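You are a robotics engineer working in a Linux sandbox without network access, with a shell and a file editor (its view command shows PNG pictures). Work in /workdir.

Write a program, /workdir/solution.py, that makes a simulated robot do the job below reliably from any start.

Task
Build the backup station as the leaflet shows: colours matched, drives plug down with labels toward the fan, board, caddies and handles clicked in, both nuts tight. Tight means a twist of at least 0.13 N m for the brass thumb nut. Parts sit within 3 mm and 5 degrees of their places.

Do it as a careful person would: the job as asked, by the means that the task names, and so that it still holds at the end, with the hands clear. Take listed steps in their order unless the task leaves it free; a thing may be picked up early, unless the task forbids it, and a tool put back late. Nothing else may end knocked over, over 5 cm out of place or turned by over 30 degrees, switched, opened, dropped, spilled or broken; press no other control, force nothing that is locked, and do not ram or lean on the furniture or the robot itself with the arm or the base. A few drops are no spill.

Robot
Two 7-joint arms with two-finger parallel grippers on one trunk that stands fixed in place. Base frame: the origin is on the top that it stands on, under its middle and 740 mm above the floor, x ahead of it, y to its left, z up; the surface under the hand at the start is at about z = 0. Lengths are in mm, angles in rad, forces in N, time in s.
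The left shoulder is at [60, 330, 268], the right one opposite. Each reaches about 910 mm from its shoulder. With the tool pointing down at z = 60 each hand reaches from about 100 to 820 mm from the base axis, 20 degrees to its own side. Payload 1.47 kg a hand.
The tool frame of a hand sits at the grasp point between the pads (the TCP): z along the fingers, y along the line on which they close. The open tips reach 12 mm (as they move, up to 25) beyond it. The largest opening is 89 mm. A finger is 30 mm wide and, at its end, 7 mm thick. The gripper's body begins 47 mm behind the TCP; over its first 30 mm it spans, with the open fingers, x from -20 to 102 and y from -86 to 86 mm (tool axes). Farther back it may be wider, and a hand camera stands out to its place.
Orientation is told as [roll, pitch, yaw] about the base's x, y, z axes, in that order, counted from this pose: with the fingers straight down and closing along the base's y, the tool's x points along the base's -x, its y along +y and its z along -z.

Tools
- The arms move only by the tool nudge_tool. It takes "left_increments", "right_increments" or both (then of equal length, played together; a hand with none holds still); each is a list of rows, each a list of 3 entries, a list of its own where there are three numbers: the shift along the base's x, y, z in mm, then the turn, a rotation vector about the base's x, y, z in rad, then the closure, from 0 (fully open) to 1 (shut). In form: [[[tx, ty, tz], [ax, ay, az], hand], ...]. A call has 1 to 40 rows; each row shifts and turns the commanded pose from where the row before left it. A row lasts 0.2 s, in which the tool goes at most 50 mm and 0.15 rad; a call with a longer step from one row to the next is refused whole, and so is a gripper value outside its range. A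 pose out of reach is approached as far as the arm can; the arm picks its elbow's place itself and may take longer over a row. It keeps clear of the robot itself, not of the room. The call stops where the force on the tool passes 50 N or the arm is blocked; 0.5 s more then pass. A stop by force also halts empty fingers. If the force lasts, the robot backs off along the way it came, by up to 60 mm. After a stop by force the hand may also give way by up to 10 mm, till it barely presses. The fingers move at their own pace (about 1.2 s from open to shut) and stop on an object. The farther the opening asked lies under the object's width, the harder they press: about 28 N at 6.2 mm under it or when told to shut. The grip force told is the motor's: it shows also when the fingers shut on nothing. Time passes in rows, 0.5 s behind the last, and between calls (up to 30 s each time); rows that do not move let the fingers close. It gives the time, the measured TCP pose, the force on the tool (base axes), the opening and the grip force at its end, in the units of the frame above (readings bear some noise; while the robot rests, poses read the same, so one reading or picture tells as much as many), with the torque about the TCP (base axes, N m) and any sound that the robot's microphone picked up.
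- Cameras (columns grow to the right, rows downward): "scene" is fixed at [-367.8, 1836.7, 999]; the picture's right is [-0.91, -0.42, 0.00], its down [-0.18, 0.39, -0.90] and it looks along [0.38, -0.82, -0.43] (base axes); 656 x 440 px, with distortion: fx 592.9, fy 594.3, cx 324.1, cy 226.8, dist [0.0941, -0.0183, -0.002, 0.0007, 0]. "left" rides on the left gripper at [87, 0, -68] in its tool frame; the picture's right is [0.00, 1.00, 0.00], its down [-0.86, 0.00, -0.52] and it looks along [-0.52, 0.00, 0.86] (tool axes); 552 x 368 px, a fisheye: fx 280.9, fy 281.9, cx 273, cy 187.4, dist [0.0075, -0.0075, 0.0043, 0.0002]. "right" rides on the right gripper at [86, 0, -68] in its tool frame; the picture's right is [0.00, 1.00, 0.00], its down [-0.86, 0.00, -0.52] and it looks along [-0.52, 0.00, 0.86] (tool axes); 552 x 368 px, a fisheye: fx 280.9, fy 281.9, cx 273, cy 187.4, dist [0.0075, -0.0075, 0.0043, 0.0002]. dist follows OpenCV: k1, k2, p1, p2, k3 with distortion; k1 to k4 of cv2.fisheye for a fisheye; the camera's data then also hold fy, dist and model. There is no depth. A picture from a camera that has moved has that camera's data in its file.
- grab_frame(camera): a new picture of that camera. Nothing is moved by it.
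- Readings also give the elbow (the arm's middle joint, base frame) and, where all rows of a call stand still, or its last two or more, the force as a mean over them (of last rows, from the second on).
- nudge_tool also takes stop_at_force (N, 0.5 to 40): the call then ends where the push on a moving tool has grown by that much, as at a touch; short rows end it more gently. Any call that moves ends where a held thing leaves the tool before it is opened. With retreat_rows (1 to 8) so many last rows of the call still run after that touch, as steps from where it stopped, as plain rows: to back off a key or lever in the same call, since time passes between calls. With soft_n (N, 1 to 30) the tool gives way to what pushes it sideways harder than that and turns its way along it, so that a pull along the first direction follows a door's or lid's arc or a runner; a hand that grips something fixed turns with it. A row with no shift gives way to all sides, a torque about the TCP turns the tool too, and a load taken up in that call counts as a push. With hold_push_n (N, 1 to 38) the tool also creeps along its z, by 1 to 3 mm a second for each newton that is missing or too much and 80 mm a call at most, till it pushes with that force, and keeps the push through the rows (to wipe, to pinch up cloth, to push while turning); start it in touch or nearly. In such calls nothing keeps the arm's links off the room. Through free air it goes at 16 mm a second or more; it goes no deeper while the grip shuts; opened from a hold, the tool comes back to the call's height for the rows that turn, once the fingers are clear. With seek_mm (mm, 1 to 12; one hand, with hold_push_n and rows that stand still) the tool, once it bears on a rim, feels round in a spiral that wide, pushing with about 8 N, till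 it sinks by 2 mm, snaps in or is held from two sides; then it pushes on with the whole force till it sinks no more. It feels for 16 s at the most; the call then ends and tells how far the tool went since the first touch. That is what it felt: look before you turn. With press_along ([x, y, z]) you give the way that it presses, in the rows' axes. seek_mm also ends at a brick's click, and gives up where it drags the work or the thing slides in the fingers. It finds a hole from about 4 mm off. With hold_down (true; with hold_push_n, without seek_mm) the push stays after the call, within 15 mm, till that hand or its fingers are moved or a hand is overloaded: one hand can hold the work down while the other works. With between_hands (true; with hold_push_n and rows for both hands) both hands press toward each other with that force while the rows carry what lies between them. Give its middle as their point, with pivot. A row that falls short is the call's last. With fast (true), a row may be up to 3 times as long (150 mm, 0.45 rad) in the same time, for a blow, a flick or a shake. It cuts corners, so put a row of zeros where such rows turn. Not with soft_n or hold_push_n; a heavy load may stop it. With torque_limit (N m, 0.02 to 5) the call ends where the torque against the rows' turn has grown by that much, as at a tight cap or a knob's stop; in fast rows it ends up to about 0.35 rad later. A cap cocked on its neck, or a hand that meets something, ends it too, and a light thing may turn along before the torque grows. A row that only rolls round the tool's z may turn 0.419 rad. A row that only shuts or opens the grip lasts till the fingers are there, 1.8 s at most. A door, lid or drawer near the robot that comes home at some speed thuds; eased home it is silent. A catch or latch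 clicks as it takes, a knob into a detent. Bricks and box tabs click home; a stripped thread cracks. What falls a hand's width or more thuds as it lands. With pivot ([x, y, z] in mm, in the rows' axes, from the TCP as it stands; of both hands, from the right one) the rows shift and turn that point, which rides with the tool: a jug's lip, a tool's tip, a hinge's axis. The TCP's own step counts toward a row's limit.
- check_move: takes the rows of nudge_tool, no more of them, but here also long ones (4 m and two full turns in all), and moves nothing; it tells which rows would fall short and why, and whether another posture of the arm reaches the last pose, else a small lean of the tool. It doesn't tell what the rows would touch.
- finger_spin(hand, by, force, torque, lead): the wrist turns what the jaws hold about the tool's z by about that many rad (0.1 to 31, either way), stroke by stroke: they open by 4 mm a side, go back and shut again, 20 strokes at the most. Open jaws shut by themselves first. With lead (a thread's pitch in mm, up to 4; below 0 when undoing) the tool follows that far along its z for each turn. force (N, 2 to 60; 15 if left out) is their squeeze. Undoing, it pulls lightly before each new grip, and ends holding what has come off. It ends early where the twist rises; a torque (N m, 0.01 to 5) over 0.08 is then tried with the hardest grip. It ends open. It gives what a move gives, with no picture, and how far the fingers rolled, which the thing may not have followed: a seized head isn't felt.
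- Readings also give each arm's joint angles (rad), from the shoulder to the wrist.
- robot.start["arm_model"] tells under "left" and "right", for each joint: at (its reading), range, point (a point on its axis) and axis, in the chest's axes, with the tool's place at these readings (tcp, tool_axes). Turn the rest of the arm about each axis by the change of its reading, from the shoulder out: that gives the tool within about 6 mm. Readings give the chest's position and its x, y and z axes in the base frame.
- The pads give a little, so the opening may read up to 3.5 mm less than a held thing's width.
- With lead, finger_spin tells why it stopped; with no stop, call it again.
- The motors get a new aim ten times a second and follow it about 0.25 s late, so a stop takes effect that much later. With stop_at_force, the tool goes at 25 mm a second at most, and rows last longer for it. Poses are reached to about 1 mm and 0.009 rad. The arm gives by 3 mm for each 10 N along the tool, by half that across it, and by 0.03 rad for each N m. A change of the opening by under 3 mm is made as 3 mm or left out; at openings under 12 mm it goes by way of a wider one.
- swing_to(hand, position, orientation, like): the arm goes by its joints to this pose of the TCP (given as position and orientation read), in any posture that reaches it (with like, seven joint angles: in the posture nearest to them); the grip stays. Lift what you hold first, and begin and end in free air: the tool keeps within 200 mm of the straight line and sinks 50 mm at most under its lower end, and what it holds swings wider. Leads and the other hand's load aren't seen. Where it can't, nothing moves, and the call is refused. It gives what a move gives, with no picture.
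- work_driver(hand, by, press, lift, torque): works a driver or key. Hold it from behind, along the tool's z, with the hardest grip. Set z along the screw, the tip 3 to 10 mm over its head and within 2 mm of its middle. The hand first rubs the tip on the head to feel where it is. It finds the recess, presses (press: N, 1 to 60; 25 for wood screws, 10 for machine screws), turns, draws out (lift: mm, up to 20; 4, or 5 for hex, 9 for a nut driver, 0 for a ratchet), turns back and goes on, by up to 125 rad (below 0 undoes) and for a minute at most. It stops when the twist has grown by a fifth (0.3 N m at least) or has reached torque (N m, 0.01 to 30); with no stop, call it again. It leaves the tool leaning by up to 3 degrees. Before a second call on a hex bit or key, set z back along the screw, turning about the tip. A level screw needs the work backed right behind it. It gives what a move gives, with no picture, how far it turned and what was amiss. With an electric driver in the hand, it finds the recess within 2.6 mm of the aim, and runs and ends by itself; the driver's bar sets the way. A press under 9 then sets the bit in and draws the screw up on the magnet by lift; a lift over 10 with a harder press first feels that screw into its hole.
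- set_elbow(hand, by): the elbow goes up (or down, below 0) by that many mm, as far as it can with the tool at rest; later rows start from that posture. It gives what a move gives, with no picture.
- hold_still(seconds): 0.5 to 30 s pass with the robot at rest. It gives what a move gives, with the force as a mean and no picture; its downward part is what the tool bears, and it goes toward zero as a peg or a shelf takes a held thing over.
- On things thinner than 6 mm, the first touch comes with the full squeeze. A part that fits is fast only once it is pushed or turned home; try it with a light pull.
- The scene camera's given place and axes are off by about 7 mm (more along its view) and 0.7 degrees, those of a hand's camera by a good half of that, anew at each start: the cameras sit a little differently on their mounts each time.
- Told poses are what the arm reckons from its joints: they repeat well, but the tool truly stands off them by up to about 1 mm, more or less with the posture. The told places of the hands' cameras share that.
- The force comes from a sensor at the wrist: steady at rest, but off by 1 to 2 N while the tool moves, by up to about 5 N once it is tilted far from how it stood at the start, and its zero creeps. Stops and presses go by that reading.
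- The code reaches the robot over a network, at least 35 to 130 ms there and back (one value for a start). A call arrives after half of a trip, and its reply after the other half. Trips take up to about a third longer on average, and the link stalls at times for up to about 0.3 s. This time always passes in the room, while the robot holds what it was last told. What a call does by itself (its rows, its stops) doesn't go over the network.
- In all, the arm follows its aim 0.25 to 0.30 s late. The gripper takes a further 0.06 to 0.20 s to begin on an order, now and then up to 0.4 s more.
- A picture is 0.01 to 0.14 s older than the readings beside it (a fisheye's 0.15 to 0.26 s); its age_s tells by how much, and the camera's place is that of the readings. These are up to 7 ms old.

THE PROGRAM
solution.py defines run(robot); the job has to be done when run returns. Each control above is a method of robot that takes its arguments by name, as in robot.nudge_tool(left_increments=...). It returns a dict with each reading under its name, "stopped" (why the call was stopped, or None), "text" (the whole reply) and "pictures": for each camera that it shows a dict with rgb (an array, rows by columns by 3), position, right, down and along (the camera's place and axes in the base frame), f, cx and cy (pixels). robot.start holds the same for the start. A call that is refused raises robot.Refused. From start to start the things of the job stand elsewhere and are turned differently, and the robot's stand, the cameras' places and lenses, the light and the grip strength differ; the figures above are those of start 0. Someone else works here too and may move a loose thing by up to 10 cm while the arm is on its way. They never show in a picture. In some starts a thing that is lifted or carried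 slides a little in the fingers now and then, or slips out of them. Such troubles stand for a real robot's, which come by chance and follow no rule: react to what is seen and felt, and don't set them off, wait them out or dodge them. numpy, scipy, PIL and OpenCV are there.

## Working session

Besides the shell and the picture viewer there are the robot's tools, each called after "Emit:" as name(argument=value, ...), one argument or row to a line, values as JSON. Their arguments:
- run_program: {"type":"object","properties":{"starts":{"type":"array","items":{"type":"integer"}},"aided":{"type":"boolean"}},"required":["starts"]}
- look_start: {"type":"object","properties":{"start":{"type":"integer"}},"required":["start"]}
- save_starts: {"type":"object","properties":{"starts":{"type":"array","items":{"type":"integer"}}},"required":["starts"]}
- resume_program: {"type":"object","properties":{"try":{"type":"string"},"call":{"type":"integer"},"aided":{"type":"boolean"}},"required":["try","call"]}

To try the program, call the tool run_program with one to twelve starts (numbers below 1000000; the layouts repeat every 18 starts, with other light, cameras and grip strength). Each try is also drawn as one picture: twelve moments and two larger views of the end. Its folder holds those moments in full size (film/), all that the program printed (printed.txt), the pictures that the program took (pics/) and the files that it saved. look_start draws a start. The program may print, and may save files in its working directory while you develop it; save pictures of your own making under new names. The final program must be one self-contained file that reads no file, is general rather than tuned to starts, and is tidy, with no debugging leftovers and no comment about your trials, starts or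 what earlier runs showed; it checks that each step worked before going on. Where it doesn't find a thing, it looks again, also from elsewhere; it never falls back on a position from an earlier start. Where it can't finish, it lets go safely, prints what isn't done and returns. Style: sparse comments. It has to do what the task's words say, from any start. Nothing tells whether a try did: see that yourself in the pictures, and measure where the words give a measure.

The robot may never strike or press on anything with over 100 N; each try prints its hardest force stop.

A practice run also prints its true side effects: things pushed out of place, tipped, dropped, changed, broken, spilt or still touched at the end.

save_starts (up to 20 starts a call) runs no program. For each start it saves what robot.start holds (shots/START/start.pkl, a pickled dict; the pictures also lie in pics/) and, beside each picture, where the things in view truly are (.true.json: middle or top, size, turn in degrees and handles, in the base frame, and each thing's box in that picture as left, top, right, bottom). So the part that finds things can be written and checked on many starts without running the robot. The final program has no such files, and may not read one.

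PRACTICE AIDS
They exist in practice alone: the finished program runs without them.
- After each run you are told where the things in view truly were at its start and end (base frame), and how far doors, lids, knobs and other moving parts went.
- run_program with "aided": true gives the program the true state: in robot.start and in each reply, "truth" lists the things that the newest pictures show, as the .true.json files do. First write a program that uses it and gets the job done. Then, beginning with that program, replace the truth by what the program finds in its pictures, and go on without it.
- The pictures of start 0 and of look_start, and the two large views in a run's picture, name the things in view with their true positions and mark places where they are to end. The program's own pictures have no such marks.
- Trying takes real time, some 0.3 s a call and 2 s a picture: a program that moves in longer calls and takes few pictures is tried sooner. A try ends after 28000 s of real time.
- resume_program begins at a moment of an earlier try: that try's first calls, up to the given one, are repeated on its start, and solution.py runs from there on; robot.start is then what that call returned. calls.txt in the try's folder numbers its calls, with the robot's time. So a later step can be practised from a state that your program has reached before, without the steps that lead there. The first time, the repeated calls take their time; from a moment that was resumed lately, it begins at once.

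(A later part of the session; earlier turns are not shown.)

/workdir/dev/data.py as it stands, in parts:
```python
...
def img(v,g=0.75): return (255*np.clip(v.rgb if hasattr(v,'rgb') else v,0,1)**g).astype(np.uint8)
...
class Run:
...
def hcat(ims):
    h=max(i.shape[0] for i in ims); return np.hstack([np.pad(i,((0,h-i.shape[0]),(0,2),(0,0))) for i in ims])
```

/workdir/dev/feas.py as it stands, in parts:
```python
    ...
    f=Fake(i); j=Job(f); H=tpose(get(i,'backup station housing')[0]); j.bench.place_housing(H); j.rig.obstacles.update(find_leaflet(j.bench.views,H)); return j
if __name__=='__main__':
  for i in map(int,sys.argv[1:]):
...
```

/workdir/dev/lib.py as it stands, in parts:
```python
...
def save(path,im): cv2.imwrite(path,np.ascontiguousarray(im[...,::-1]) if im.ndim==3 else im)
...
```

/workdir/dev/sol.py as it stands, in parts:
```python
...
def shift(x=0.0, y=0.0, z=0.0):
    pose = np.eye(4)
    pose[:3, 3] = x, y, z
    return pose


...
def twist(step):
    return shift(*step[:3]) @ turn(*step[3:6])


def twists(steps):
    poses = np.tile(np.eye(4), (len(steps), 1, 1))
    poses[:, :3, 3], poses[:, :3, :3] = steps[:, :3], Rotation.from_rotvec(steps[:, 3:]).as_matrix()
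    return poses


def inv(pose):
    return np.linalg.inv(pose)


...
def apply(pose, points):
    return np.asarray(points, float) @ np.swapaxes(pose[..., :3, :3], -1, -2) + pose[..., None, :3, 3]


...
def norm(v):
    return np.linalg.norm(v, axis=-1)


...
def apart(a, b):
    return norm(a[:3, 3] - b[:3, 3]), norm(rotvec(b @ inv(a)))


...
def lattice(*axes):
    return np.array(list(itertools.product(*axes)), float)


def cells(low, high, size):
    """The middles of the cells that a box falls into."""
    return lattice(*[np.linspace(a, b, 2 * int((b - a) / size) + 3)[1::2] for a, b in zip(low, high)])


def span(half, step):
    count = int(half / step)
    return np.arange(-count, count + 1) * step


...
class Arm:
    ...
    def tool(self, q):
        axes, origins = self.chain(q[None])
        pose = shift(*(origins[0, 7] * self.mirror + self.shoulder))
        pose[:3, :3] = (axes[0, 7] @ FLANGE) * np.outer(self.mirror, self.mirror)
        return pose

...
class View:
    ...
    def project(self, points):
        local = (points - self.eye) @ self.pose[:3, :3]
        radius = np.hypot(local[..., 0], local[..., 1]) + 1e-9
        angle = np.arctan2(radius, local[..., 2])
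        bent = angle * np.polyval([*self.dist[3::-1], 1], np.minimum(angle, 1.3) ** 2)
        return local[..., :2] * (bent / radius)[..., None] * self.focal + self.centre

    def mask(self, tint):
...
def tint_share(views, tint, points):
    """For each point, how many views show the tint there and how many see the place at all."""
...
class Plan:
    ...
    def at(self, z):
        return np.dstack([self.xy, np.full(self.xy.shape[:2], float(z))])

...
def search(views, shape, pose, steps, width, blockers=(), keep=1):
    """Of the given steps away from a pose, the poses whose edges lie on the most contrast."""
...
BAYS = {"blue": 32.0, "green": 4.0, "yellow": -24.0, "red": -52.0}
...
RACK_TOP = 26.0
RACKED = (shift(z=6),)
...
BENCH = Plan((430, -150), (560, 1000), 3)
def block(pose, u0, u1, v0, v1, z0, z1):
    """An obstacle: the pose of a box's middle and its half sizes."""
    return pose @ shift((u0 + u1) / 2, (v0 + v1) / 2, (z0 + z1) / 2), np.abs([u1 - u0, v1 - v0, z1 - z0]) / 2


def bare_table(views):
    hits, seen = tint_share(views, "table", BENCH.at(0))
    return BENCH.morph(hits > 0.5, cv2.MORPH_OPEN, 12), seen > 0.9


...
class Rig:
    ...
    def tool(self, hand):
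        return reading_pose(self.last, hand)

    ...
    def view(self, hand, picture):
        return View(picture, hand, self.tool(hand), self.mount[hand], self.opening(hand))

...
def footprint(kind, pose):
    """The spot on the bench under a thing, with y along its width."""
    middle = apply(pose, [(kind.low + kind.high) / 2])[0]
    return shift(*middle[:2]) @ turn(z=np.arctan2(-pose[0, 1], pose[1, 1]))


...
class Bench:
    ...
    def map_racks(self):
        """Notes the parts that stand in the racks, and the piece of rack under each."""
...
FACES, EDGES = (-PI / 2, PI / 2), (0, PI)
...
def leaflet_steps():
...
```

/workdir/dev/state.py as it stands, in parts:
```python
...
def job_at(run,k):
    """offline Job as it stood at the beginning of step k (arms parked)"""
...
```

Emit:
run_program(
  starts=[0,1,3,7,9,12,13,16,17,20],
  aided=true,
)

```text
start 0: the program ran to its end; ended at 397 s after 269 calls; force stops 0; side effects: none; picture: runs/022_start0/film.png
truly, at the start (base frame, mm): backup station housing middle [458.0, -16.0, 68.0], turned -98.0 degrees; backup drive middle [498.0, 317.0, 56.0], turned -94.0 degrees; backup drive middle [495.0, 279.0, 56.0], turned 86.0 degrees; backup drive middle [493.0, 241.0, 56.0], turned 86.0 degrees; backup drive middle [490.0, 204.0, 56.0], turned -94.0 degrees; case fan middle [487.0, 160.0, 46.0], turned -94.0 degrees; dust filter middle [384.0, -446.0, 55.0], turned -87.0 degrees; station lid middle [270.0, -6.0, 21.0], turned 24.0 degrees; red caddy middle [376.0, -278.0, 52.0], turned -87.0 degrees; red caddy handle middle [651.0, 238.0, 8.0], turned -12.0 degrees; yellow caddy middle [381.0, -367.0, 52.0], turned -87.0 degrees; yellow caddy handle middle [305.0, 356.0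, 8.0], turned -132.0 degrees; green caddy middle [374.0, -233.0, 52.0], turned -87.0 degrees; green caddy handle middle [363.0, 141.0, 8.0], turned 107.0 degrees; blue caddy middle [378.0, -323.0, 52.0], turned -87.0 degrees; blue caddy handle middle [249.0, 212.0, 8.0], turned -137.0 degrees
truly, at the end (base frame, mm): backup station housing middle [458.0, -16.0, 68.0], turned -98.0 degrees; backup drive middle [503.0, 317.0, 63.0], turned -94.0 degrees; backup drive middle [495.0, 279.0, 56.0], turned 86.0 degrees; backup drive middle [493.0, 241.0, 56.0], turned 86.0 degrees; backup drive middle [490.0, 204.0, 56.0], turned -94.0 degrees; case fan middle [490.0, 129.0, 33.0], turned 86.0 degrees; dust filter middle [507.0, -438.0, 49.0], turned -83.0 degrees; station lid middle [270.0, -6.0, 21.0], turned 24.0 degrees; red caddy middle [376.0, -278.0, 52.0], turned -87.0 degrees; red caddy handle middle [641.0, 239.0, 8.0], turned 3.0 degrees; yellow caddy middle [381.0, -367.0, 52.0], turned -87.0 degrees; yellow caddy handle middle [305.0, 356.0, 8.0], turned -132.0 degrees; green caddy middle [374.0, -233.0, 52.0], turned -87.0 degrees; green caddy handle middle [363.0, 141.0, 8.0], turned 107.0 degrees; blue caddy middle [370.0, -323.0, 60.0], turned -88.0 degrees; blue caddy handle middle [249.0, 212.0, 8.0], turned -137.0 degrees

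start 1: the program ran to its end; ended at 400 s after 263 calls; force stops 0; side effects: none; picture: runs/022_start1/film.png
truly, at the start (base frame, mm): backup station housing middle [476.0, 3.0, 68.0], turned -91.0 degrees; backup drive middle [491.0, 325.0, 56.0], turned -94.0 degrees; backup drive middle [489.0, 287.0, 56.0], turned 86.0 degrees; backup drive middle [486.0, 249.0, 56.0], turned 86.0 degrees; backup drive middle [483.0, 211.0, 56.0], turned -94.0 degrees; case fan middle [480.0, 167.0, 46.0], turned -94.0 degrees; dust filter middle [388.0, -412.0, 55.0], turned -93.0 degrees; station lid middle [297.0, 10.0, 21.0], turned -92.0 degrees; red caddy middle [396.0, -243.0, 52.0], turned -93.0 degrees; red caddy handle middle [369.0, 267.0, 10.0], turned -76.0 degrees; yellow caddy middle [392.0, -333.0, 52.0], turned -93.0 degrees; yellow caddy handle middle [258.0, 356.0, 8.0], turned -89.0 degrees; green caddy middle [398.0, -199.0, 52.0], turned -93.0 degrees; green caddy handle middle [337.0, 171.0, 10.0], turned -124.0 degrees; blue caddy middle [394.0, -288.0, 52.0], turned -93.0 degrees; blue caddy handle middle [204.0, 239.0, 8.0], turned 160.0 degrees
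truly, at the end (base frame, mm): backup station housing middle [476.0, 3.0, 68.0], turned -91.0 degrees; backup drive middle [483.0, 325.0, 64.0], turned -94.0 degrees; backup drive middle [489.0, 287.0, 56.0], turned 86.0 degrees; backup drive middle [486.0, 249.0, 56.0], turned 86.0 degrees; backup drive middle [483.0, 211.0, 56.0], turned -94.0 degrees; case fan middle [486.0, 167.0, 54.0], turned -94.0 degrees; dust filter middle [414.0, -413.0, 68.0], turned -91.0 degrees; station lid middle [291.0, 4.0, 21.0], turned -91.0 degrees; red caddy middle [396.0, -243.0, 52.0], turned -93.0 degrees; red caddy handle middle [369.0, 267.0, 10.0], turned -76.0 degrees; yellow caddy middle [392.0, -333.0, 52.0], turned -93.0 degrees; yellow caddy handle middle [258.0, 356.0, 8.0], turned -89.0 degrees; green caddy middle [391.0, -195.0, 62.0], turned -93.0 degrees; green caddy handle middle [337.0, 171.0, 10.0], turned -124.0 degrees; blue caddy middle [394.0, -288.0, 52.0], turned -93.0 degrees; blue caddy handle middle [229.0, 231.0, 8.0], turned 154.0 degrees

start 3: the program ran to its end; ended at 420 s after 299 calls; force stops 0; side effects: none; picture: runs/022_start3/film.png
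truly, at the start (base frame, mm): backup station housing middle [426.0, 80.0, 68.0], turned -73.0 degrees; backup drive middle [418.0, 429.0, 56.0], turned -88.0 degrees; backup drive middle [419.0, 391.0, 56.0], turned 92.0 degrees; backup drive middle [420.0, 353.0, 56.0], turned 92.0 degrees; backup drive middle [421.0, 315.0, 56.0], turned -88.0 degrees; case fan middle [423.0, 271.0, 46.0], turned -88.0 degrees; dust filter middle [501.0, -325.0, 55.0], turned -68.0 degrees; station lid middle [210.0, -4.0, 21.0], turned -134.0 degrees; red caddy middle [438.0, -168.0, 52.0], turned -68.0 degrees; red caddy handle middle [525.0, 229.0, 8.0], turned -171.0 degrees; yellow caddy middle [472.0, -252.0, 52.0], turned -68.0 degrees; yellow caddy handle middle [148.0, 218.0, 8.0], turned 127.0 degrees; green caddy middle [421.0, -127.0, 52.0], turned -68.0 degrees; green caddy handle middle [465.0, 567.0, 8.0], turned 60.0 degrees; blue caddy middle [455.0, -210.0, 52.0], turned -68.0 degrees; blue caddy handle middle [272.0, 212.0, 8.0], turned -70.0 degrees
truly, at the end (base frame, mm):

start 7: the program ran to its end; ended at 384 s after 256 calls; force stops 0; side effects: none; picture: runs/022_start7/film.png
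truly, at the start (base frame, mm): backup station housing middle [390.0, -96.0, 68.0], turned -92.0 degrees; backup drive middle [474.0, 274.0, 56.0], turned -104.0 degrees; backup drive middle [465.0, 237.0, 56.0], turned 76.0 degrees; backup drive middle [455.0, 201.0, 56.0], turned 76.0 degrees; backup drive middle [446.0, 164.0, 56.0], turned -104.0 degrees; case fan middle [435.0, 121.0, 46.0], turned -104.0 degrees; dust filter middle [323.0, -455.0, 55.0], turned -100.0 degrees; station lid middle [204.0, 99.0, 21.0], turned 165.0 degrees; red caddy middle [351.0, -289.0, 52.0], turned -100.0 degrees; red caddy handle middle [262.0, -121.0, 8.0], turned -153.0 degrees; yellow caddy middle [336.0, -377.0, 52.0], turned -100.0 degrees; yellow caddy handle middle [278.0, 189.0, 10.0], turned -132.0 degrees; green caddy middle [359.0, -244.0, 52.0], turned -100.0 degrees; green caddy handle middle [235.0, 330.0, 8.0], turned 93.0 degrees; blue caddy middle [344.0, -333.0, 52.0], turned -100.0 degrees; blue caddy handle middle [311.0, 241.0, 10.0], turned -105.0 degrees
truly, at the end (base frame, mm): backup station housing middle [390.0, -96.0, 68.0], turned -92.0 degrees; backup drive middle [474.0, 274.0, 56.0], turned -104.0 degrees; backup drive middle [465.0, 237.0, 56.0], turned 76.0 degrees; backup drive middle [456.0, 202.0, 56.0], turned 76.0 degrees; backup drive middle [450.0, 180.0, 68.0], turned -104.0 degrees; case fan middle [430.0, 123.0, 55.0], turned -104.0 degrees; dust filter middle [322.0, -455.0, 55.0], turned -100.0 degrees; station lid middle [203.0, 105.0, 21.0], turned 167.0 degrees; red caddy middle [351.0, -289.0, 52.0], turned -100.0 degrees; red caddy handle middle [262.0, -121.0, 8.0], turned -153.0 degrees; yellow caddy middle [329.0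, -376.0, 61.0], turned -99.0 degrees; yellow caddy handle middle [278.0, 189.0, 10.0], turned -132.0 degrees; green caddy middle [359.0, -244.0, 52.0], turned -100.0 degrees; green caddy handle middle [267.0, 330.0, 8.0], turned 93.0 degrees; blue caddy middle [343.0, -333.0, 52.0], turned -100.0 degrees; blue caddy handle middle [311.0, 241.0, 10.0], turned -105.0 degrees

start 9: the program ran to its end; ended at 384 s after 262 calls; force stops 0; side effects: none; picture: runs/022_start9/film.png
truly, at the start (base frame, mm): backup station housing middle [473.0, -23.0, 68.0], turned 99.0 degrees; backup drive middle [522.0, 310.0, 56.0], turned -88.0 degrees; backup drive middle [523.0, 272.0, 56.0], turned 92.0 degrees; backup drive middle [525.0, 234.0, 56.0], turned 92.0 degrees; backup drive middle [526.0, 196.0, 56.0], turned -88.0 degrees; case fan middle [528.0, 153.0, 46.0], turned -88.0 degrees; dust filter middle [439.0, -401.0, 55.0], turned -72.0 degrees; station lid middle [214.0, -42.0, 21.0], turned -104.0 degrees; red caddy middle [388.0, -240.0, 52.0], turned -72.0 degrees; red caddy handle middle [261.0, 226.0, 8.0], turned 65.0 degrees; yellow caddy middle [415.0, -326.0, 52.0], turned -72.0 degrees; yellow caddy handle middle [325.0, 150.0, 8.0], turned 106.0 degrees; green caddy middle [374.0, -197.0, 52.0], turned -72.0 degrees; green caddy handle middle [174.0, 315.0, 8.0], turned 139.0 degrees; blue caddy middle [402.0, -283.0, 52.0], turned -72.0 degrees; blue caddy handle middle [367.0, 252.0, 8.0], turned 104.0 degrees
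truly, at the end (base frame, mm): backup station housing middle [473.0, -23.0, 68.0], turned 99.0 degrees; backup drive middle [523.0, 310.0, 56.0], turned -88.0 degrees; backup drive middle [523.0, 272.0, 56.0], turned 92.0 degrees; backup drive middle [525.0, 234.0, 56.0], turned 92.0 degrees; backup drive middle [526.0, 196.0, 56.0], turned -88.0 degrees; case fan middle [528.0, 152.0, 46.0], turned -88.0 degrees; dust filter middle [443.0, -396.0, 64.0], turned -72.0 degrees; station lid middle [135.0, -85.0, 21.0], turned -105.0 degrees; red caddy middle [385.0, -241.0, 61.0], turned -72.0 degrees; red caddy handle middle [263.0, 222.0, 8.0], turned 70.0 degrees; yellow caddy middle [415.0, -326.0, 52.0], turned -72.0 degrees; yellow caddy handle middle [325.0, 150.0, 8.0], turned 106.0 degrees; green caddy middle [374.0, -197.0, 52.0], turned -72.0 degrees; green caddy handle middle [174.0, 315.0, 8.0], turned 139.0 degrees; blue caddy middle [402.0, -283.0, 52.0], turned -72.0 degrees; blue caddy handle middle [367.0, 252.0, 8.0], turned 104.0 degrees

start 12: the program ran to its end; ended at 394 s after 277 calls; force stops 0; side effects: none; picture: runs/022_start12/film.png
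truly, at the start (base frame, mm): backup station housing middle [429.0, 10.0, 68.0], turned -75.0 degrees; backup drive middle [357.0, 370.0, 56.0], turned -90.0 degrees; backup drive middle [357.0, 332.0, 56.0], turned 90.0 degrees; backup drive middle [357.0, 294.0, 56.0], turned 90.0 degrees; backup drive middle [357.0, 256.0, 56.0], turned -90.0 degrees; case fan middle [358.0, 212.0, 46.0], turned -90.0 degrees; dust filter middle [533.0, -350.0, 55.0], turned -84.0 degrees; station lid middle [299.0, 25.0, 21.0], turned -85.0 degrees; red caddy middle [515.0, -182.0, 52.0], turned -84.0 degrees; red caddy handle middle [126.0, 136.0, 8.0], turned -86.0 degrees; yellow caddy middle [524.0, -272.0, 52.0], turned -84.0 degrees; yellow caddy handle middle [217.0, 209.0, 8.0], turned 42.0 degrees; green caddy middle [510.0, -138.0, 52.0], turned -84.0 degrees; green caddy handle middle [194.0, 4.0, 8.0], turned 171.0 degrees; blue caddy middle [519.0, -227.0, 52.0], turned -84.0 degrees; blue caddy handle middle [114.0, 190.0, 8.0], turned 109.0 degrees
truly, at the end (base frame, mm): backup station housing middle [429.0, 10.0, 68.0], turned -75.0 degrees; backup drive middle [348.0, 370.0, 64.0], turned -90.0 degrees; backup drive middle [357.0, 332.0, 56.0], turned 90.0 degrees; backup drive middle [357.0, 294.0, 56.0], turned 90.0 degrees; backup drive middle [357.0, 258.0, 56.0], turned -90.0 degrees; case fan middle [358.0, 229.0, 60.0], turned -92.0 degrees; dust filter middle [533.0, -350.0, 55.0], turned -84.0 degrees; station lid middle [296.0, 28.0, 21.0], turned -87.0 degrees; red caddy middle [515.0, -182.0, 52.0], turned -84.0 degrees; red caddy handle middle [126.0, 136.0, 8.0], turned -86.0 degrees; yellow caddy middle [524.0, -272.0, 52.0], turned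 -84.0 degrees; yellow caddy handle middle [217.0, 209.0, 8.0], turned 42.0 degrees; green caddy middle [510.0, -138.0, 52.0], turned -84.0 degrees; green caddy handle middle [194.0, 4.0, 8.0], turned 171.0 degrees; blue caddy middle [519.0, -227.0, 52.0], turned -84.0 degrees; blue caddy handle middle [116.0, 188.0, 8.0], turned 113.0 degrees

start 13: the program ran to its end; ended at 386 s after 264 calls; force stops 0; side effects: none; picture: runs/022_start13/film.png
truly, at the start (base frame, mm): backup station housing middle [478.0, -301.0, 68.0], turned -70.0 degrees; backup drive middle [432.0, 24.0, 56.0], turned -82.0 degrees; backup drive middle [438.0, -14.0, 56.0], turned 98.0 degrees; backup drive middle [443.0, -52.0, 56.0], turned 98.0 degrees; backup drive middle [449.0, -89.0, 56.0], turned -82.0 degrees; case fan middle [455.0, -133.0, 46.0], turned -82.0 degrees; dust filter middle [497.0, -668.0, 55.0], turned -87.0 degrees; station lid middle [303.0, -415.0, 21.0], turned -112.0 degrees; red caddy middle [487.0, -499.0, 52.0], turned -87.0 degrees; red caddy handle middle [372.0, 178.0, 8.0], turned 105.0 degrees; yellow caddy middle [492.0, -589.0, 52.0], turned -87.0 degrees; yellow caddy handle middle [269.0, 59.0, 8.0], turned -91.0 degrees; green caddy middle [485.0, -454.0, 52.0], turned -87.0 degrees; green caddy handle middle [289.0, -158.0, 8.0], turned 91.0 degrees; blue caddy middle [490.0, -544.0, 52.0], turned -87.0 degrees; blue caddy handle middle [313.0, 112.0, 8.0], turned -93.0 degrees
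truly, at the end (base frame, mm): backup station housing middle [478.0, -301.0, 68.0], turned -70.0 degrees; backup drive middle [432.0, 24.0, 56.0], turned -82.0 degrees; backup drive middle [437.0, -12.0, 56.0], turned 98.0 degrees; backup drive middle [441.0, -34.0, 68.0], turned 98.0 degrees; backup drive middle [449.0, -89.0, 56.0], turned -82.0 degrees; case fan middle [455.0, -124.0, 62.0], turned -82.0 degrees; dust filter middle [626.0, -717.0, 3.0], turned 93.0 degrees; station lid middle [309.0, -413.0, 21.0], turned -111.0 degrees; red caddy middle [493.0, -499.0, 61.0], turned -87.0 degrees; red caddy handle middle [372.0, 178.0, 8.0], turned 105.0 degrees; yellow caddy middle [492.0, -589.0, 52.0], turned -87.0 degrees; yellow caddy handle middle [269.0, 59.0, 8.0], turned -91.0 degrees; green caddy middle [485.0, -454.0, 52.0], turned -87.0 degrees; green caddy handle middle [289.0, -158.0, 8.0], turned 91.0 degrees; blue caddy middle [490.0, -544.0, 52.0], turned -87.0 degrees; blue caddy handle middle [314.0, 114.0, 8.0], turned -96.0 degrees

start 16: the program ran to its end; ended at 420 s after 278 calls; force stops 0; side effects: none; picture: runs/022_start16/film.png
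truly, at the start (base frame, mm): backup station housing middle [403.0, -47.0, 68.0], turned -94.0 degrees; backup drive middle [442.0, 277.0, 56.0], turned -102.0 degrees; backup drive middle [433.0, 240.0, 56.0], turned 78.0 degrees; backup drive middle [425.0, 202.0, 56.0], turned 78.0 degrees; backup drive middle [417.0, 165.0, 56.0], turned -102.0 degrees; case fan middle [408.0, 122.0, 46.0], turned -102.0 degrees; dust filter middle [328.0, -474.0, 55.0], turned -101.0 degrees; station lid middle [190.0, -70.0, 21.0], turned -142.0 degrees; red caddy middle [361.0, -308.0, 52.0], turned -101.0 degrees; red caddy handle middle [275.0, 185.0, 8.0], turned 101.0 degrees; yellow caddy middle [343.0, -396.0, 52.0], turned -101.0 degrees; yellow caddy handle middle [573.0, 256.0, 8.0], turned -140.0 degrees; green caddy middle [369.0, -264.0, 52.0], turned -101.0 degrees; green caddy handle middle [310.0, 327.0, 8.0], turned -119.0 degrees; blue caddy middle [352.0, -352.0, 52.0], turned -101.0 degrees; blue caddy handle middle [239.0, 98.0, 8.0], turned -100.0 degrees
truly, at the end (base frame, mm): backup station housing middle [403.0, -47.0, 68.0], turned -94.0 degrees; backup drive middle [442.0, 277.0, 56.0], turned -102.0 degrees; backup drive middle [433.0, 240.0, 56.0], turned 78.0 degrees; backup drive middle [426.0, 205.0, 56.0], turned 78.0 degrees; backup drive middle [422.0, 186.0, 74.0], turned -102.0 degrees; case fan middle [409.0, 122.0, 46.0], turned -103.0 degrees; dust filter middle [452.0, -495.0, 49.0], turned -100.0 degrees; station lid middle [189.0, -65.0, 21.0], turned -143.0 degrees; red caddy middle [366.0, -307.0, 59.0], turned -101.0 degrees; red caddy handle middle [279.0, 156.0, 8.0], turned 81.0 degrees; yellow caddy middle [343.0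, -396.0, 52.0], turned -101.0 degrees; yellow caddy handle middle [573.0, 256.0, 8.0], turned -140.0 degrees; green caddy middle [369.0, -264.0, 52.0], turned -101.0 degrees; green caddy handle middle [310.0, 327.0, 8.0], turned -119.0 degrees; blue caddy middle [352.0, -352.0, 52.0], turned -101.0 degrees; blue caddy handle middle [239.0, 98.0, 8.0], turned -100.0 degrees

start 17: the program ran to its end; ended at 391 s after 290 calls; force stops 0; side effects: none; picture: runs/022_start17/film.png
truly, at the start (base frame, mm): backup station housing middle [483.0, -367.0, 68.0], turned 91.0 degrees; backup drive middle [492.0, -33.0, 56.0], turned -91.0 degrees; backup drive middle [492.0, -71.0, 56.0], turned 89.0 degrees; backup drive middle [491.0, -109.0, 56.0], turned 89.0 degrees; backup drive middle [491.0, -147.0, 56.0], turned -91.0 degrees; case fan middle [490.0, -191.0, 46.0], turned -91.0 degrees; dust filter middle [527.0, -744.0, 55.0], turned -85.0 degrees; station lid middle [342.0, -430.0, 21.0], turned -81.0 degrees; red caddy middle [513.0, -575.0, 52.0], turned -85.0 degrees; red caddy handle middle [330.0, -179.0, 8.0], turned 36.0 degrees; yellow caddy middle [521.0, -665.0, 52.0], turned -85.0 degrees; yellow caddy handle middle [240.0, -58.0, 8.0], turned -30.0 degrees; green caddy middle [510.0, -530.0, 52.0], turned -85.0 degrees; green caddy handle middle [371.0, -73.0, 8.0], turned 104.0 degrees; blue caddy middle [517.0, -620.0, 52.0], turned -85.0 degrees; blue caddy handle middle [217.0, -261.0, 8.0], turned -148.0 degrees
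truly, at the end (base frame, mm): backup station housing middle [483.0, -367.0, 68.0], turned 91.0 degrees; backup drive middle [492.0, -33.0, 56.0], turned -91.0 degrees; backup drive middle [492.0, -71.0, 56.0], turned 89.0 degrees; backup drive middle [498.0, -108.0, 65.0], turned 89.0 degrees; backup drive middle [491.0, -144.0, 56.0], turned -91.0 degrees; case fan middle [491.0, -173.0, 60.0], turned -88.0 degrees; dust filter middle [527.0, -744.0, 55.0], turned -85.0 degrees; station lid middle [335.0, -426.0, 21.0], turned -77.0 degrees; red caddy middle [513.0, -575.0, 52.0], turned -85.0 degrees; red caddy handle middle [330.0, -179.0, 8.0], turned 36.0 degrees; yellow caddy middle [521.0, -665.0, 52.0], turned -86.0 degrees; yellow caddy handle middle [240.0, -58.0, 8.0], turned -30.0 degrees; green caddy middle [510.0, -530.0, 52.0], turned -85.0 degrees; green caddy handle middle [371.0, -74.0, 8.0], turned 104.0 degrees; blue caddy middle [517.0, -620.0, 52.0], turned -85.0 degrees; blue caddy handle middle [217.0, -261.0, 8.0], turned -148.0 degrees

start 20: the program ran to its end; ended at 430 s after 285 calls; force stops 0; side effects: none; picture: runs/022_start20/film.png
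truly, at the start (base frame, mm): backup station housing middle [418.0, -93.0, 68.0], turned -106.0 degrees; backup drive middle [519.0, 235.0, 56.0], turned -99.0 degrees; backup drive middle [513.0, 197.0, 56.0], turned 81.0 degrees; backup drive middle [507.0, 160.0, 56.0], turned 81.0 degrees; backup drive middle [502.0, 122.0, 56.0], turned -99.0 degrees; case fan middle [495.0, 79.0, 46.0], turned -99.0 degrees; dust filter middle [356.0, -470.0, 55.0], turned -99.0 degrees; station lid middle [177.0, -114.0, 21.0], turned -146.0 degrees; red caddy middle [382.0, -303.0, 52.0], turned -99.0 degrees; red caddy handle middle [225.0, 40.0, 8.0], turned 107.0 degrees; yellow caddy middle [368.0, -392.0, 52.0], turned -99.0 degrees; yellow caddy handle middle [359.0, 283.0, 10.0], turned -97.0 degrees; green caddy middle [389.0, -259.0, 52.0], turned -99.0 degrees; green caddy handle middle [297.0, 140.0, 8.0], turned -7.0 degrees; blue caddy middle [375.0, -348.0, 52.0], turned -99.0 degrees; blue caddy handle middle [371.0, 72.0, 8.0], turned 163.0 degrees
truly, at the end (base frame, mm): backup station housing middle [418.0, -93.0, 68.0], turned -106.0 degrees; backup drive middle [520.0, 248.0, 69.0], turned -99.0 degrees; backup drive middle [513.0, 197.0, 56.0], turned 81.0 degrees; backup drive middle [507.0, 160.0, 56.0], turned 81.0 degrees; backup drive middle [502.0, 122.0, 56.0], turned -99.0 degrees; case fan middle [489.0, 79.0, 54.0], turned -98.0 degrees; dust filter middle [356.0, -470.0, 55.0], turned -99.0 degrees; station lid middle [170.0, -112.0, 21.0], turned -149.0 degrees; red caddy middle [382.0, -303.0, 52.0], turned -99.0 degrees; red caddy handle middle [225.0, 40.0, 8.0], turned 107.0 degrees; yellow caddy middle [368.0, -392.0, 52.0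], turned -99.0 degrees; yellow caddy handle middle [359.0, 283.0, 10.0], turned -97.0 degrees; green caddy middle [388.0, -259.0, 52.0], turned -99.0 degrees; green caddy handle middle [297.0, 140.0, 8.0], turned -7.0 degrees; blue caddy middle [375.0, -348.0, 52.0], turned -99.0 degrees; blue caddy handle middle [401.0, 67.0, 8.0], turned 165.0 degrees
```

```bash
cd /workdir/dev; cat > drops.py <<'E'
from state import *
def drops(pre='022'):
    """(run, step k, drop pose xyz, yaw, [view numbers], truth)"""
    out=[]
    for d in sorted(glob.glob('../runs/%s*'%pre)):
        for l in open(d+'/log.txt'):
            m=re.search(r' p(\d+) +drop (\d+) <(.*)\|(.*)>',l)
            if m: cur=[d[8:],int(m[2]),twist(np.r_[list(map(float,m[3].split())),np.array(list(map(float,m[4].split())))/1e3]),int(m[1])+1]
            m=re.search(r' p(\d+) +truth (.*)',l)
            if m: cur[3]=list(range(cur[3],int(m[1])+1)); out.append(cur+[m[2]])
    return out
def crop(v,p,r=45,size=180):
    c=v.project(np.array(p,float)).astype(int); im=np.pad(img(v,0.65),((150,150),(150,150),(0,0))); c=np.clip(c,0,(552,368))+150
    return cv2.resize(im[c[1]-r:c[1]+r,c[0]-r:c[0]+r],(size,size),interpolation=cv2.INTER_CUBIC)
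E
cat > t.py <<'E'
from drops import *
D=drops(); print(len(D),[len(d[3]) for d in D]); print(D[1][4])
rows=[]
for ks in ((0,1),(2,),(3,4,5,6),(7,)):
    ims=[]
    for d in D:
        if d[1] in ks:
            R=Run(d[0]); ims.append(crop(R[d[3][0]],(*d[2][:2,3],50),110 if d[1]<2 else 65,200))
    rows+=[hcat(ims[:5]),hcat(ims[5:10])] if ks[0]<3 else [hcat(ims[:5])]
w=max(r.shape[1] for r in rows); save('/tmp/a.png',np.vstack([np.pad(r,((0,0),(0,w-r.shape[1]),(0,0))) for r in rows]))
E
./py t.py; grep -A5 FAILED ../runs/022*/log.txt | cut -c1-200 | head -20
```

```text
66 [3, 4, 4, 4, 4, 4, 4, 3, 4, 4, 4, 3, 4, 1, 4, 4, 4, 4, 3, 4, 4, 3, 4, 4, 4, 4, 4, 3, 4, 4, 4, 4, 4, 4, 4, 4, 4, 4, 4, 4, 4, 4, 3, 4, 4, 4, 4, 3, 4, 4, 4, 4, 4, 4, 4, 4, 4, 4, 4, 3, 3, 4, 3, 4, 4, 3]
[{'name': 'case fan', 'centre': [490.0, 129.0, 33.0], 'size': [15.0, 79.0, 79.0], 'yaw': 86.0, 'tilt': 133, 'foot_top_z': [0.0, 66.0]}]
../runs/022_start13/log.txt: 365 c245 p51 FAILED orce=5)
../runs/022_start13/log.txt-    ~~~~~~^^^^^^^^^^^^^^^^^^^^^^^^^^^^^^^^^^
../runs/022_start13/log.txt-  File "solution.py", line 976, in go
../runs/022_start13/log.txt-    raise Trouble(stopped)
../runs/022_start13/log.txt-<run_path>.Trouble: stopped in row 4 (right hand): the force on the tool changed by as much as was asked; the commanded pose now lies on the row's line, as far along as the
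../runs/022_start13/log.txt-
--
../runs/022_start17/log.txt:  92 c64 p18 FAILED , in fetch
../runs/022_start17/log.txt-    rig.go(hand, shift(z=25) @ rig.tool(hand), 6)
../runs/022_start17/log.txt-    ~~~~~~^^^^^^^^^^^^^^^^^^^^^^^^^^^^^^^^^^^^^^^
../runs/022_start17/log.txt-  File "solution.py", line 976, in go
../runs/022_start17/log.txt-    raise Trouble(stopped)
../runs/022_start17/log.txt-<run_path>.Trouble: stopped in row 5 (right hand): the held thing left the tool; the commanded pose is now the measured one
--
../runs/022_start7/log.txt: 271 c177 p41 FAILED fetch
../runs/022_start7/log.txt-    rig.go(hand, above(rig.tool(hand), grasp.width))
../runs/022_start7/log.txt-    ~~~~~~^^^^^^^^^^^^^^^^^^^^^^^^^^^^^^^^^^^^^^^^^^
../runs/022_start7/log.txt-  File "solution.py", line 976, in go
../runs/022_start7/log.txt-    raise Trouble(stopped)
../runs/022_start7/log.txt-<run_path>.Trouble: stopped in row 8 (left hand): the held thing left the tool; the commanded pose is now the measured one
```

View /tmp/a.png

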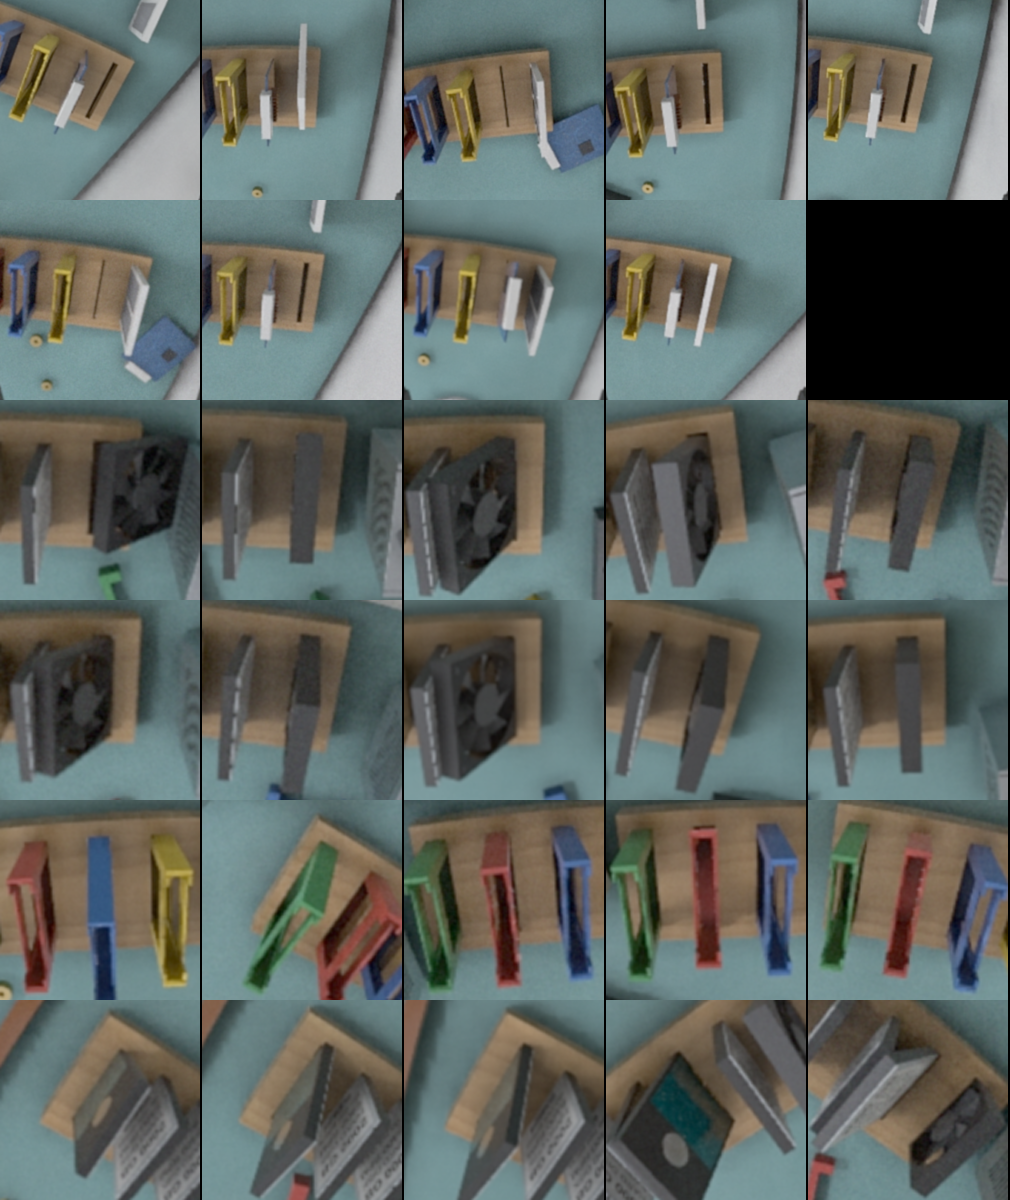

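```bash
cd /workdir/dev
cat > t.py <<'E'
from drops import *
D=drops(); S=leaflet_steps()
for nm in ('filter','fan','caddy','drive'):
    o=[]
    for d in D:
        s=S[d[1]]
        if s.name.split()[0 if d[1]==7 else -1]==nm:
            T=[x for x in eval(d[4].replace('} {','},{')) if nm!='caddy' or x['name']==s.name]
            if T: x=max(T,key=lambda x:x.get('tilt',0)); o.append('%d:%s@%d'%(d[2][2,3],x.get('tilt',0),x.get('foot_top_z',[6])[0]))
    print(nm,*o)
ims=[crop(Run(d[0])[d[3][0]],(*d[2][:2,3],5),60,200) for d in D if d[1]==16]
R=Run('022_start13'); ims.append(crop(R[51],R[51].tool[:3,3]-(0,0,60),100,200))
save('/tmp/a.png',np.vstack([hcat(ims[:5]),hcat(ims[5:10])]))
E
./py t.py; ./st 022_start13 nut 160 | head -12;  ./st 022_start7 handle 160 | head -12
```

```text
filter 143:180@0 60:45@5 92:180@0 126:180@0 92:17@6
fan 109:133@0 108:15@6 134:30@19 92:0@6 97:31@19 92:15@6 117:30@19 104:15@6 92:0@6
caddy 127:15@6 124:12@9 104:0@6 98:9@8 68:0@6 109:0@6 64:16@6 93:16@6 99:17@6
drive 133:8@8 126:18@6 118:18@6 129:22@26 61:10@10 144:16@19 77:18@6 70:22@20 131:0@6
c225 p46 == nut at the board end
c225 p46 candidates [[0.86 [624.6 -627.8]] [0.73 [331.2 -570.9]] [0.36 [236.8 60.9]] [0.33 [299.9 57.1]] [0.23 [425.9 214.1]]]
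c225 p46 choice 0.97 [right True 0.0]
c229 p47 close right - 0.93 0.93 <624.4 -628.6 -0.0|0 -0 0>
c229 p47 choice 0.73 [right True 0.0]
c233 p48 close right - 0.31 0.01 <624.8 -628.4 0.0|0 0 0>
c236 p49 candidates [[0.83 [625.2 -628.0]] [0.27 [536.8 -676.3]] [0.22 [458.1 -681.1]] [0.22 [508.1 -678.3]]]
c236 p49 choice 0.99 [right True 0.0]
c240 p50 close right - 0.93 0.96 <624.8 -628.6 -0.0|0 0 0>
c241 p50 ! nudge_tool {'heard': 'thud'}
c243 p51 close right - 0.9 0.84 <624.4 -628.3 0.0|0 0 -0>
c245 p51 FAILED orce=5)
c166 p39 == green handle
c166 p39 candidates [[0.57 [236.9 321.4]]]
c166 p39 choice 13.5 [left False 0.0]
c170 p40 close left - 0.47 1.0 <235.9 320.0 7.5|-1250 1182 1250>
c173 p41 close left - 0.45 0.98 <235.6 320.0 7.4|-1242 1188 1243>
c175 p41 trim 3 <0.1 -0.2 -0.3|-6 1 -2>
c176 p41 taken 268.7 7.9 <0.1 0.0 0.5|0 1 0>
c177 p41 ! nudge_tool {'stopped': ' the held thing left the tool', 'heard': 'thud'}
c177 p41 FAILED fetch
c178 p41 lost 272.9 0.0 <278.0 321.2 145.8|-1235 1182 1247>
```

View /tmp/a.png

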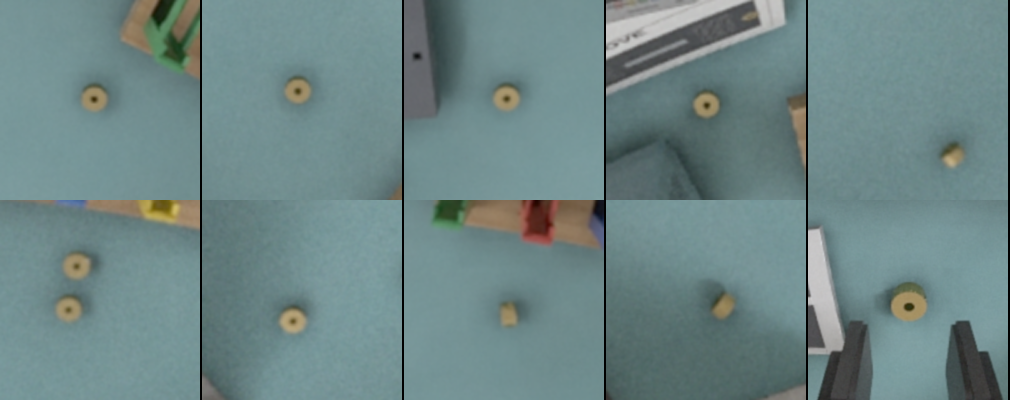

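```bash
cd /workdir/dev
cat > f1.py <<'E'
from drops import *
import sys
def ground_share(views, points):
    return tint_share(views, "table", points)[0] + tint_share(views, "wood", points)[0] * (points[..., 2] > RACK_TOP)

def stray_poses(views, before, emptied, kind, near, dice):
    axes = [near[0] + span(220, 4), near[1] + span(220, 4), np.arange(-4, 150, 4)]
    grid = np.stack(np.meshgrid(*axes, indexing="ij"), -1)
    vacant = ground_share(before, grid) > 0.7
    for pose in emptied:
        vacant |= (abs(apply(inv(pose), grid) - (0, 0, 70)) < (28, 60, 50)).all(-1)
    hits, seen = tint_share(views, kind.tint, grid)
    ground = np.minimum(ground_share(views, grid), 2)
    tinted = hits / np.maximum(seen, 1) if kind.tint in BAYS else 1
    evidence = (vacant * tinted * np.minimum(seen / 3, 1) * (1 - np.minimum(ground, 1)) - 0.5 * ground).astype(np.float32)
    evidence[..., 0] = -2
    middle = (kind.low + kind.high) / 2
    points = dice.permutation(kind.shape.points)[:120] - middle

    def merit(poses):
        cell = np.clip(np.rint((apply(poses, points) - grid[0, 0, 0]) / 4), 0, np.array(evidence.shape) - 1).astype(int)
        return evidence[cell[..., 0], cell[..., 1], cell[..., 2]].mean(-1)

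    weight = np.maximum(cv2.blur(np.maximum(evidence, 0), (9, 9)), 0).ravel().astype(float) ** 2 + 1e-9
    places = grid.reshape(-1, 3)[dice.choice(len(weight), 20000, p=weight / weight.sum())]
    poses = twists(np.c_[places, Rotation.from_quat(dice.normal(size=(len(places), 4))).as_rotvec()])
    for count, size in ((300, 10), (300, 8), (200, 6), (200, 5), (120, 4), (120, 3), (80, 2), (80, 1.5), (80, 1)):
        poses = poses[np.argsort(-merit(poses))[:count]]
        steps = np.vstack([np.zeros(6), dice.normal(0, (size,) * 3 + (size / 35,) * 3, (60, 6))])
        trials = poses[:, None] @ twists(steps)
        poses = trials[np.arange(len(poses)), merit(trials).argmax(1)]
    found = []
    for pose in poses[np.argsort(-merit(poses))]:
        if all(apart(pose, old)[0] > 8 or abs(pose[:3, 0] @ old[:3, 0]) < 0.98 for old in found):
            found.append(pose)
    return [(merit(p),p @ shift(*-middle)) for p in found[:5]]
def cases():
    S=leaflet_steps(); J={}
    for d in drops():
        if d[1]>7 or len(d[3])<2: continue
        s=S[d[1]]; R=Run(d[0])
        if d[0] not in J: J={d[0]:job_at(d[0],0)}
        T=[x for x in eval(d[4].replace('} {','},{')) if 'caddy' not in s.name or d[1]==7 or x['name']==s.name]
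        x=max(T,key=lambda x:x.get('tilt',0)-norm(np.array(x['centre'][:2])-d[2][:2,3])/50) if T else None
        yield d,s,[R[k] for k in d[3]],J[d[0]],footprint(s.kind,d[2]@shift(z=40))@RACKED[0],x
if __name__=='__main__':
  for d,s,vs,j,o,x in cases():
    t=time.time(); F=stray_poses(vs,j.bench.views,[o],s.kind,o[:2,3],np.random.default_rng(0)); m=(s.kind.low+s.kind.high)/2
    print(d[0][9:],s.name[:6],x and x.get('tilt',0),'|',*['%.2f:%d'%(q,norm(apply(p,[m])[0]-(x['centre'] if x else o[:3,3]))) for q,p in F],'%.0fs'%(time.time()-t))
E
./py f1.py
```

```text
0 dust f 180 | 0.77:3 0.72:169 0.71:147 0.70:158 0.69:158 1s
0 fan 133 | 0.77:292 0.73:286 0.72:291 0.71:258 0.70:288 1s
0 blue c 15 | 0.41:4 0.37:11 0.18:386 0.16:53 0.13:13 1s
0 drive  8 | 1.00:214 1.00:205 1.00:212 1.00:205 1.00:200 1s
1 dust f 45 | 0.64:217 0.64:208 0.63:211 0.63:213 0.63:219 1s
1 fan 15 | 0.80:258 0.72:234 0.71:152 0.71:256 0.71:241 1s
1 green  12 | 0.37:10 0.36:7 0.34:14 0.13:19 1s
1 drive  18 | 1.00:222 1.00:204 1.00:213 1.00:220 1.00:208 1s
12 board None | 1.00:264 1.00:246 1.00:283 1.00:263 1.00:252 1s
12 fan 30 | 1.00:298 1.00:305 1.00:294 1.00:307 1.00:302 1s
12 red ca 0 | 0.29:6 0.23:9 0.12:4 0.12:19 0.10:7 1s
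12 drive  18 | 1.00:253 1.00:284 1.00:255 1.00:258 1.00:257 1s
13 dust f None | 0.95:287 0.92:279 0.89:245 0.89:271 0.87:248 1s
13 fan None | 0.94:257 0.88:232 0.83:209 0.80:222 0.74:192 1s
13 red ca None | 0.26:49 0.21:50 0.21:57 0.15:41 0.11:66 1s
13 drive  None | 0.99:231 0.99:237 0.97:224 0.96:229 0.93:218 1s
16 dust f 180 | 0.68:138 0.67:389 0.67:141 0.67:150 0.67:157 1s
16 fan 0 | 0.87:233 0.86:193 0.83:220 0.83:276 0.82:173 1s
16 red ca 9 | 0.18:10 0.13:8 0.12:3 0.05:63 0.04:42 1s
16 drive  22 | 1.00:363 1.00:370 1.00:358 1.00:362 1.00:194 1s
17 fan 31 | 0.67:312 0.67:320 0.67:293 0.67:314 0.67:310 1s
17 yellow 0 | 0.22:7 0.10:6 0.08:44 0.07:43 0.06:35 1s
17 drive  10 | 1.00:311 1.00:299 1.00:304 1.00:306 1.00:296 1s
20 board None | 1.00:303 1.00:308 1.00:292 1.00:294 1.00:287 1s
20 fan 15 | 0.98:286 0.96:281 0.91:275 0.90:266 0.89:228 1s
20 green  0 | 0.57:7 0.28:44 0.25:32 0.25:27 0.23:23 1s
20 drive  16 | 1.00:290 1.00:300 1.00:298 1.00:292 1.00:297 1s
3 dust f 180 | 1.00:213 0.99:254 0.96:261 0.95:229 0.95:137 1s
3 fan 30 | 0.67:330 0.67:310 0.67:298 0.67:260 0.67:319 1s
3 green  16 | 0.40:7 0.17:201 0.16:189 0.16:191 0.15:191 1s
3 drive  18 | 1.00:230 1.00:266 1.00:239 1.00:262 1.00:246 1s
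7 board None | 1.00:241 1.00:241 1.00:240 1.00:226 1.00:249 1s
7 fan 15 | 1.00:282 1.00:278 1.00:272 1.00:287 1.00:283 1s
7 yellow 16 | 0.35:5 0.28:10 0.17:42 0.16:43 0.15:9 1s
7 drive  22 | 1.00:269 1.00:260 1.00:262 1.00:270 1.00:250 1s
9 dust f 17 | 0.77:271 0.75:258 0.74:239 0.73:230 0.71:254 1s
9 fan 0 | 1.00:275 1.00:290 1.00:266 1.00:274 1.00:285 1s
9 red ca 17 | 0.48:4 0.48:15 0.39:14 0.37:10 0.35:11 1s
9 drive  0 | 1.00:218 1.00:204 1.00:201 1.00:219 1.00:211 1s
```

```bash
cd /workdir/dev; cat > f2.py <<'E'
from f1 import *
def paint(mask, view, boxes, value):
    for pose, half in boxes:
        for middle in cells(-half, half, 45):
            corners = apply(pose, middle + lattice(*[(-1, 1)] * 3) * half / (half // 22.5 + 1))
            cv2.fillConvexPoly(mask, cv2.convexHull(np.rint(view.project(corners)).astype(np.int32)), value)

def news(view, bare, racks, others):
    """1 where a view shows something in place of bare bench or rack, -1 where it shows these."""
    was_bare = np.zeros(view.free.shape, np.uint8)
    column, row = np.clip(np.rint(view.project(bare)), 0, np.array(was_bare.shape[::-1]) - 1).astype(int).T
    was_bare[row, column] = 1
    was_bare = cv2.erode(cv2.dilate(was_bare, np.ones((5, 5))), np.ones((9, 9)))
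    paint(was_bare, view, racks, 1)
    paint(was_bare, view, others, 0)
    ground = np.maximum(view.mask("table"), view.mask("wood"))
    return cv2.morphologyEx(was_bare * (view.free - ground), cv2.MORPH_OPEN, np.ones((3, 3))) - ground

def setup(j,vs,o):
    b=j.bench; b.standing=[]; b.map_racks(); st=[(k,p) for k,p in b.standing if apart(p,o)[0]>20]
    racks=[block(footprint(k,p),-40,40,-65,65,0,26) for k,p in b.standing]
    others=[block(p,*np.c_[k.low-2,k.high+2].ravel()) for k,p in st]+[j.rig.obstacles['housing']]
    bare=BENCH.at(0)[bare_table(b.views)[0]]
    return [news(v,bare,racks,others) for v in vs],st
if __name__=='__main__':
  sol.note=lambda *a:0; rows=[]
  for d,s,vs,j,o,x in cases():
    if (d[0][9:],d[1]) in (('0',2),('12',0),('12',2),('16',1)):
        N,st=setup(j,vs,o); rows.append(hcat([cv2.resize(z,None,fx=.55,fy=.55,interpolation=cv2.INTER_AREA) for k in (0,1) for z in (img(vs[k]),np.dstack([np.uint8(127+127*N[k])]*3))]))
  save('/tmp/a.png',np.vstack(rows))
E
./py f2.py
```

```text
(no output)
```

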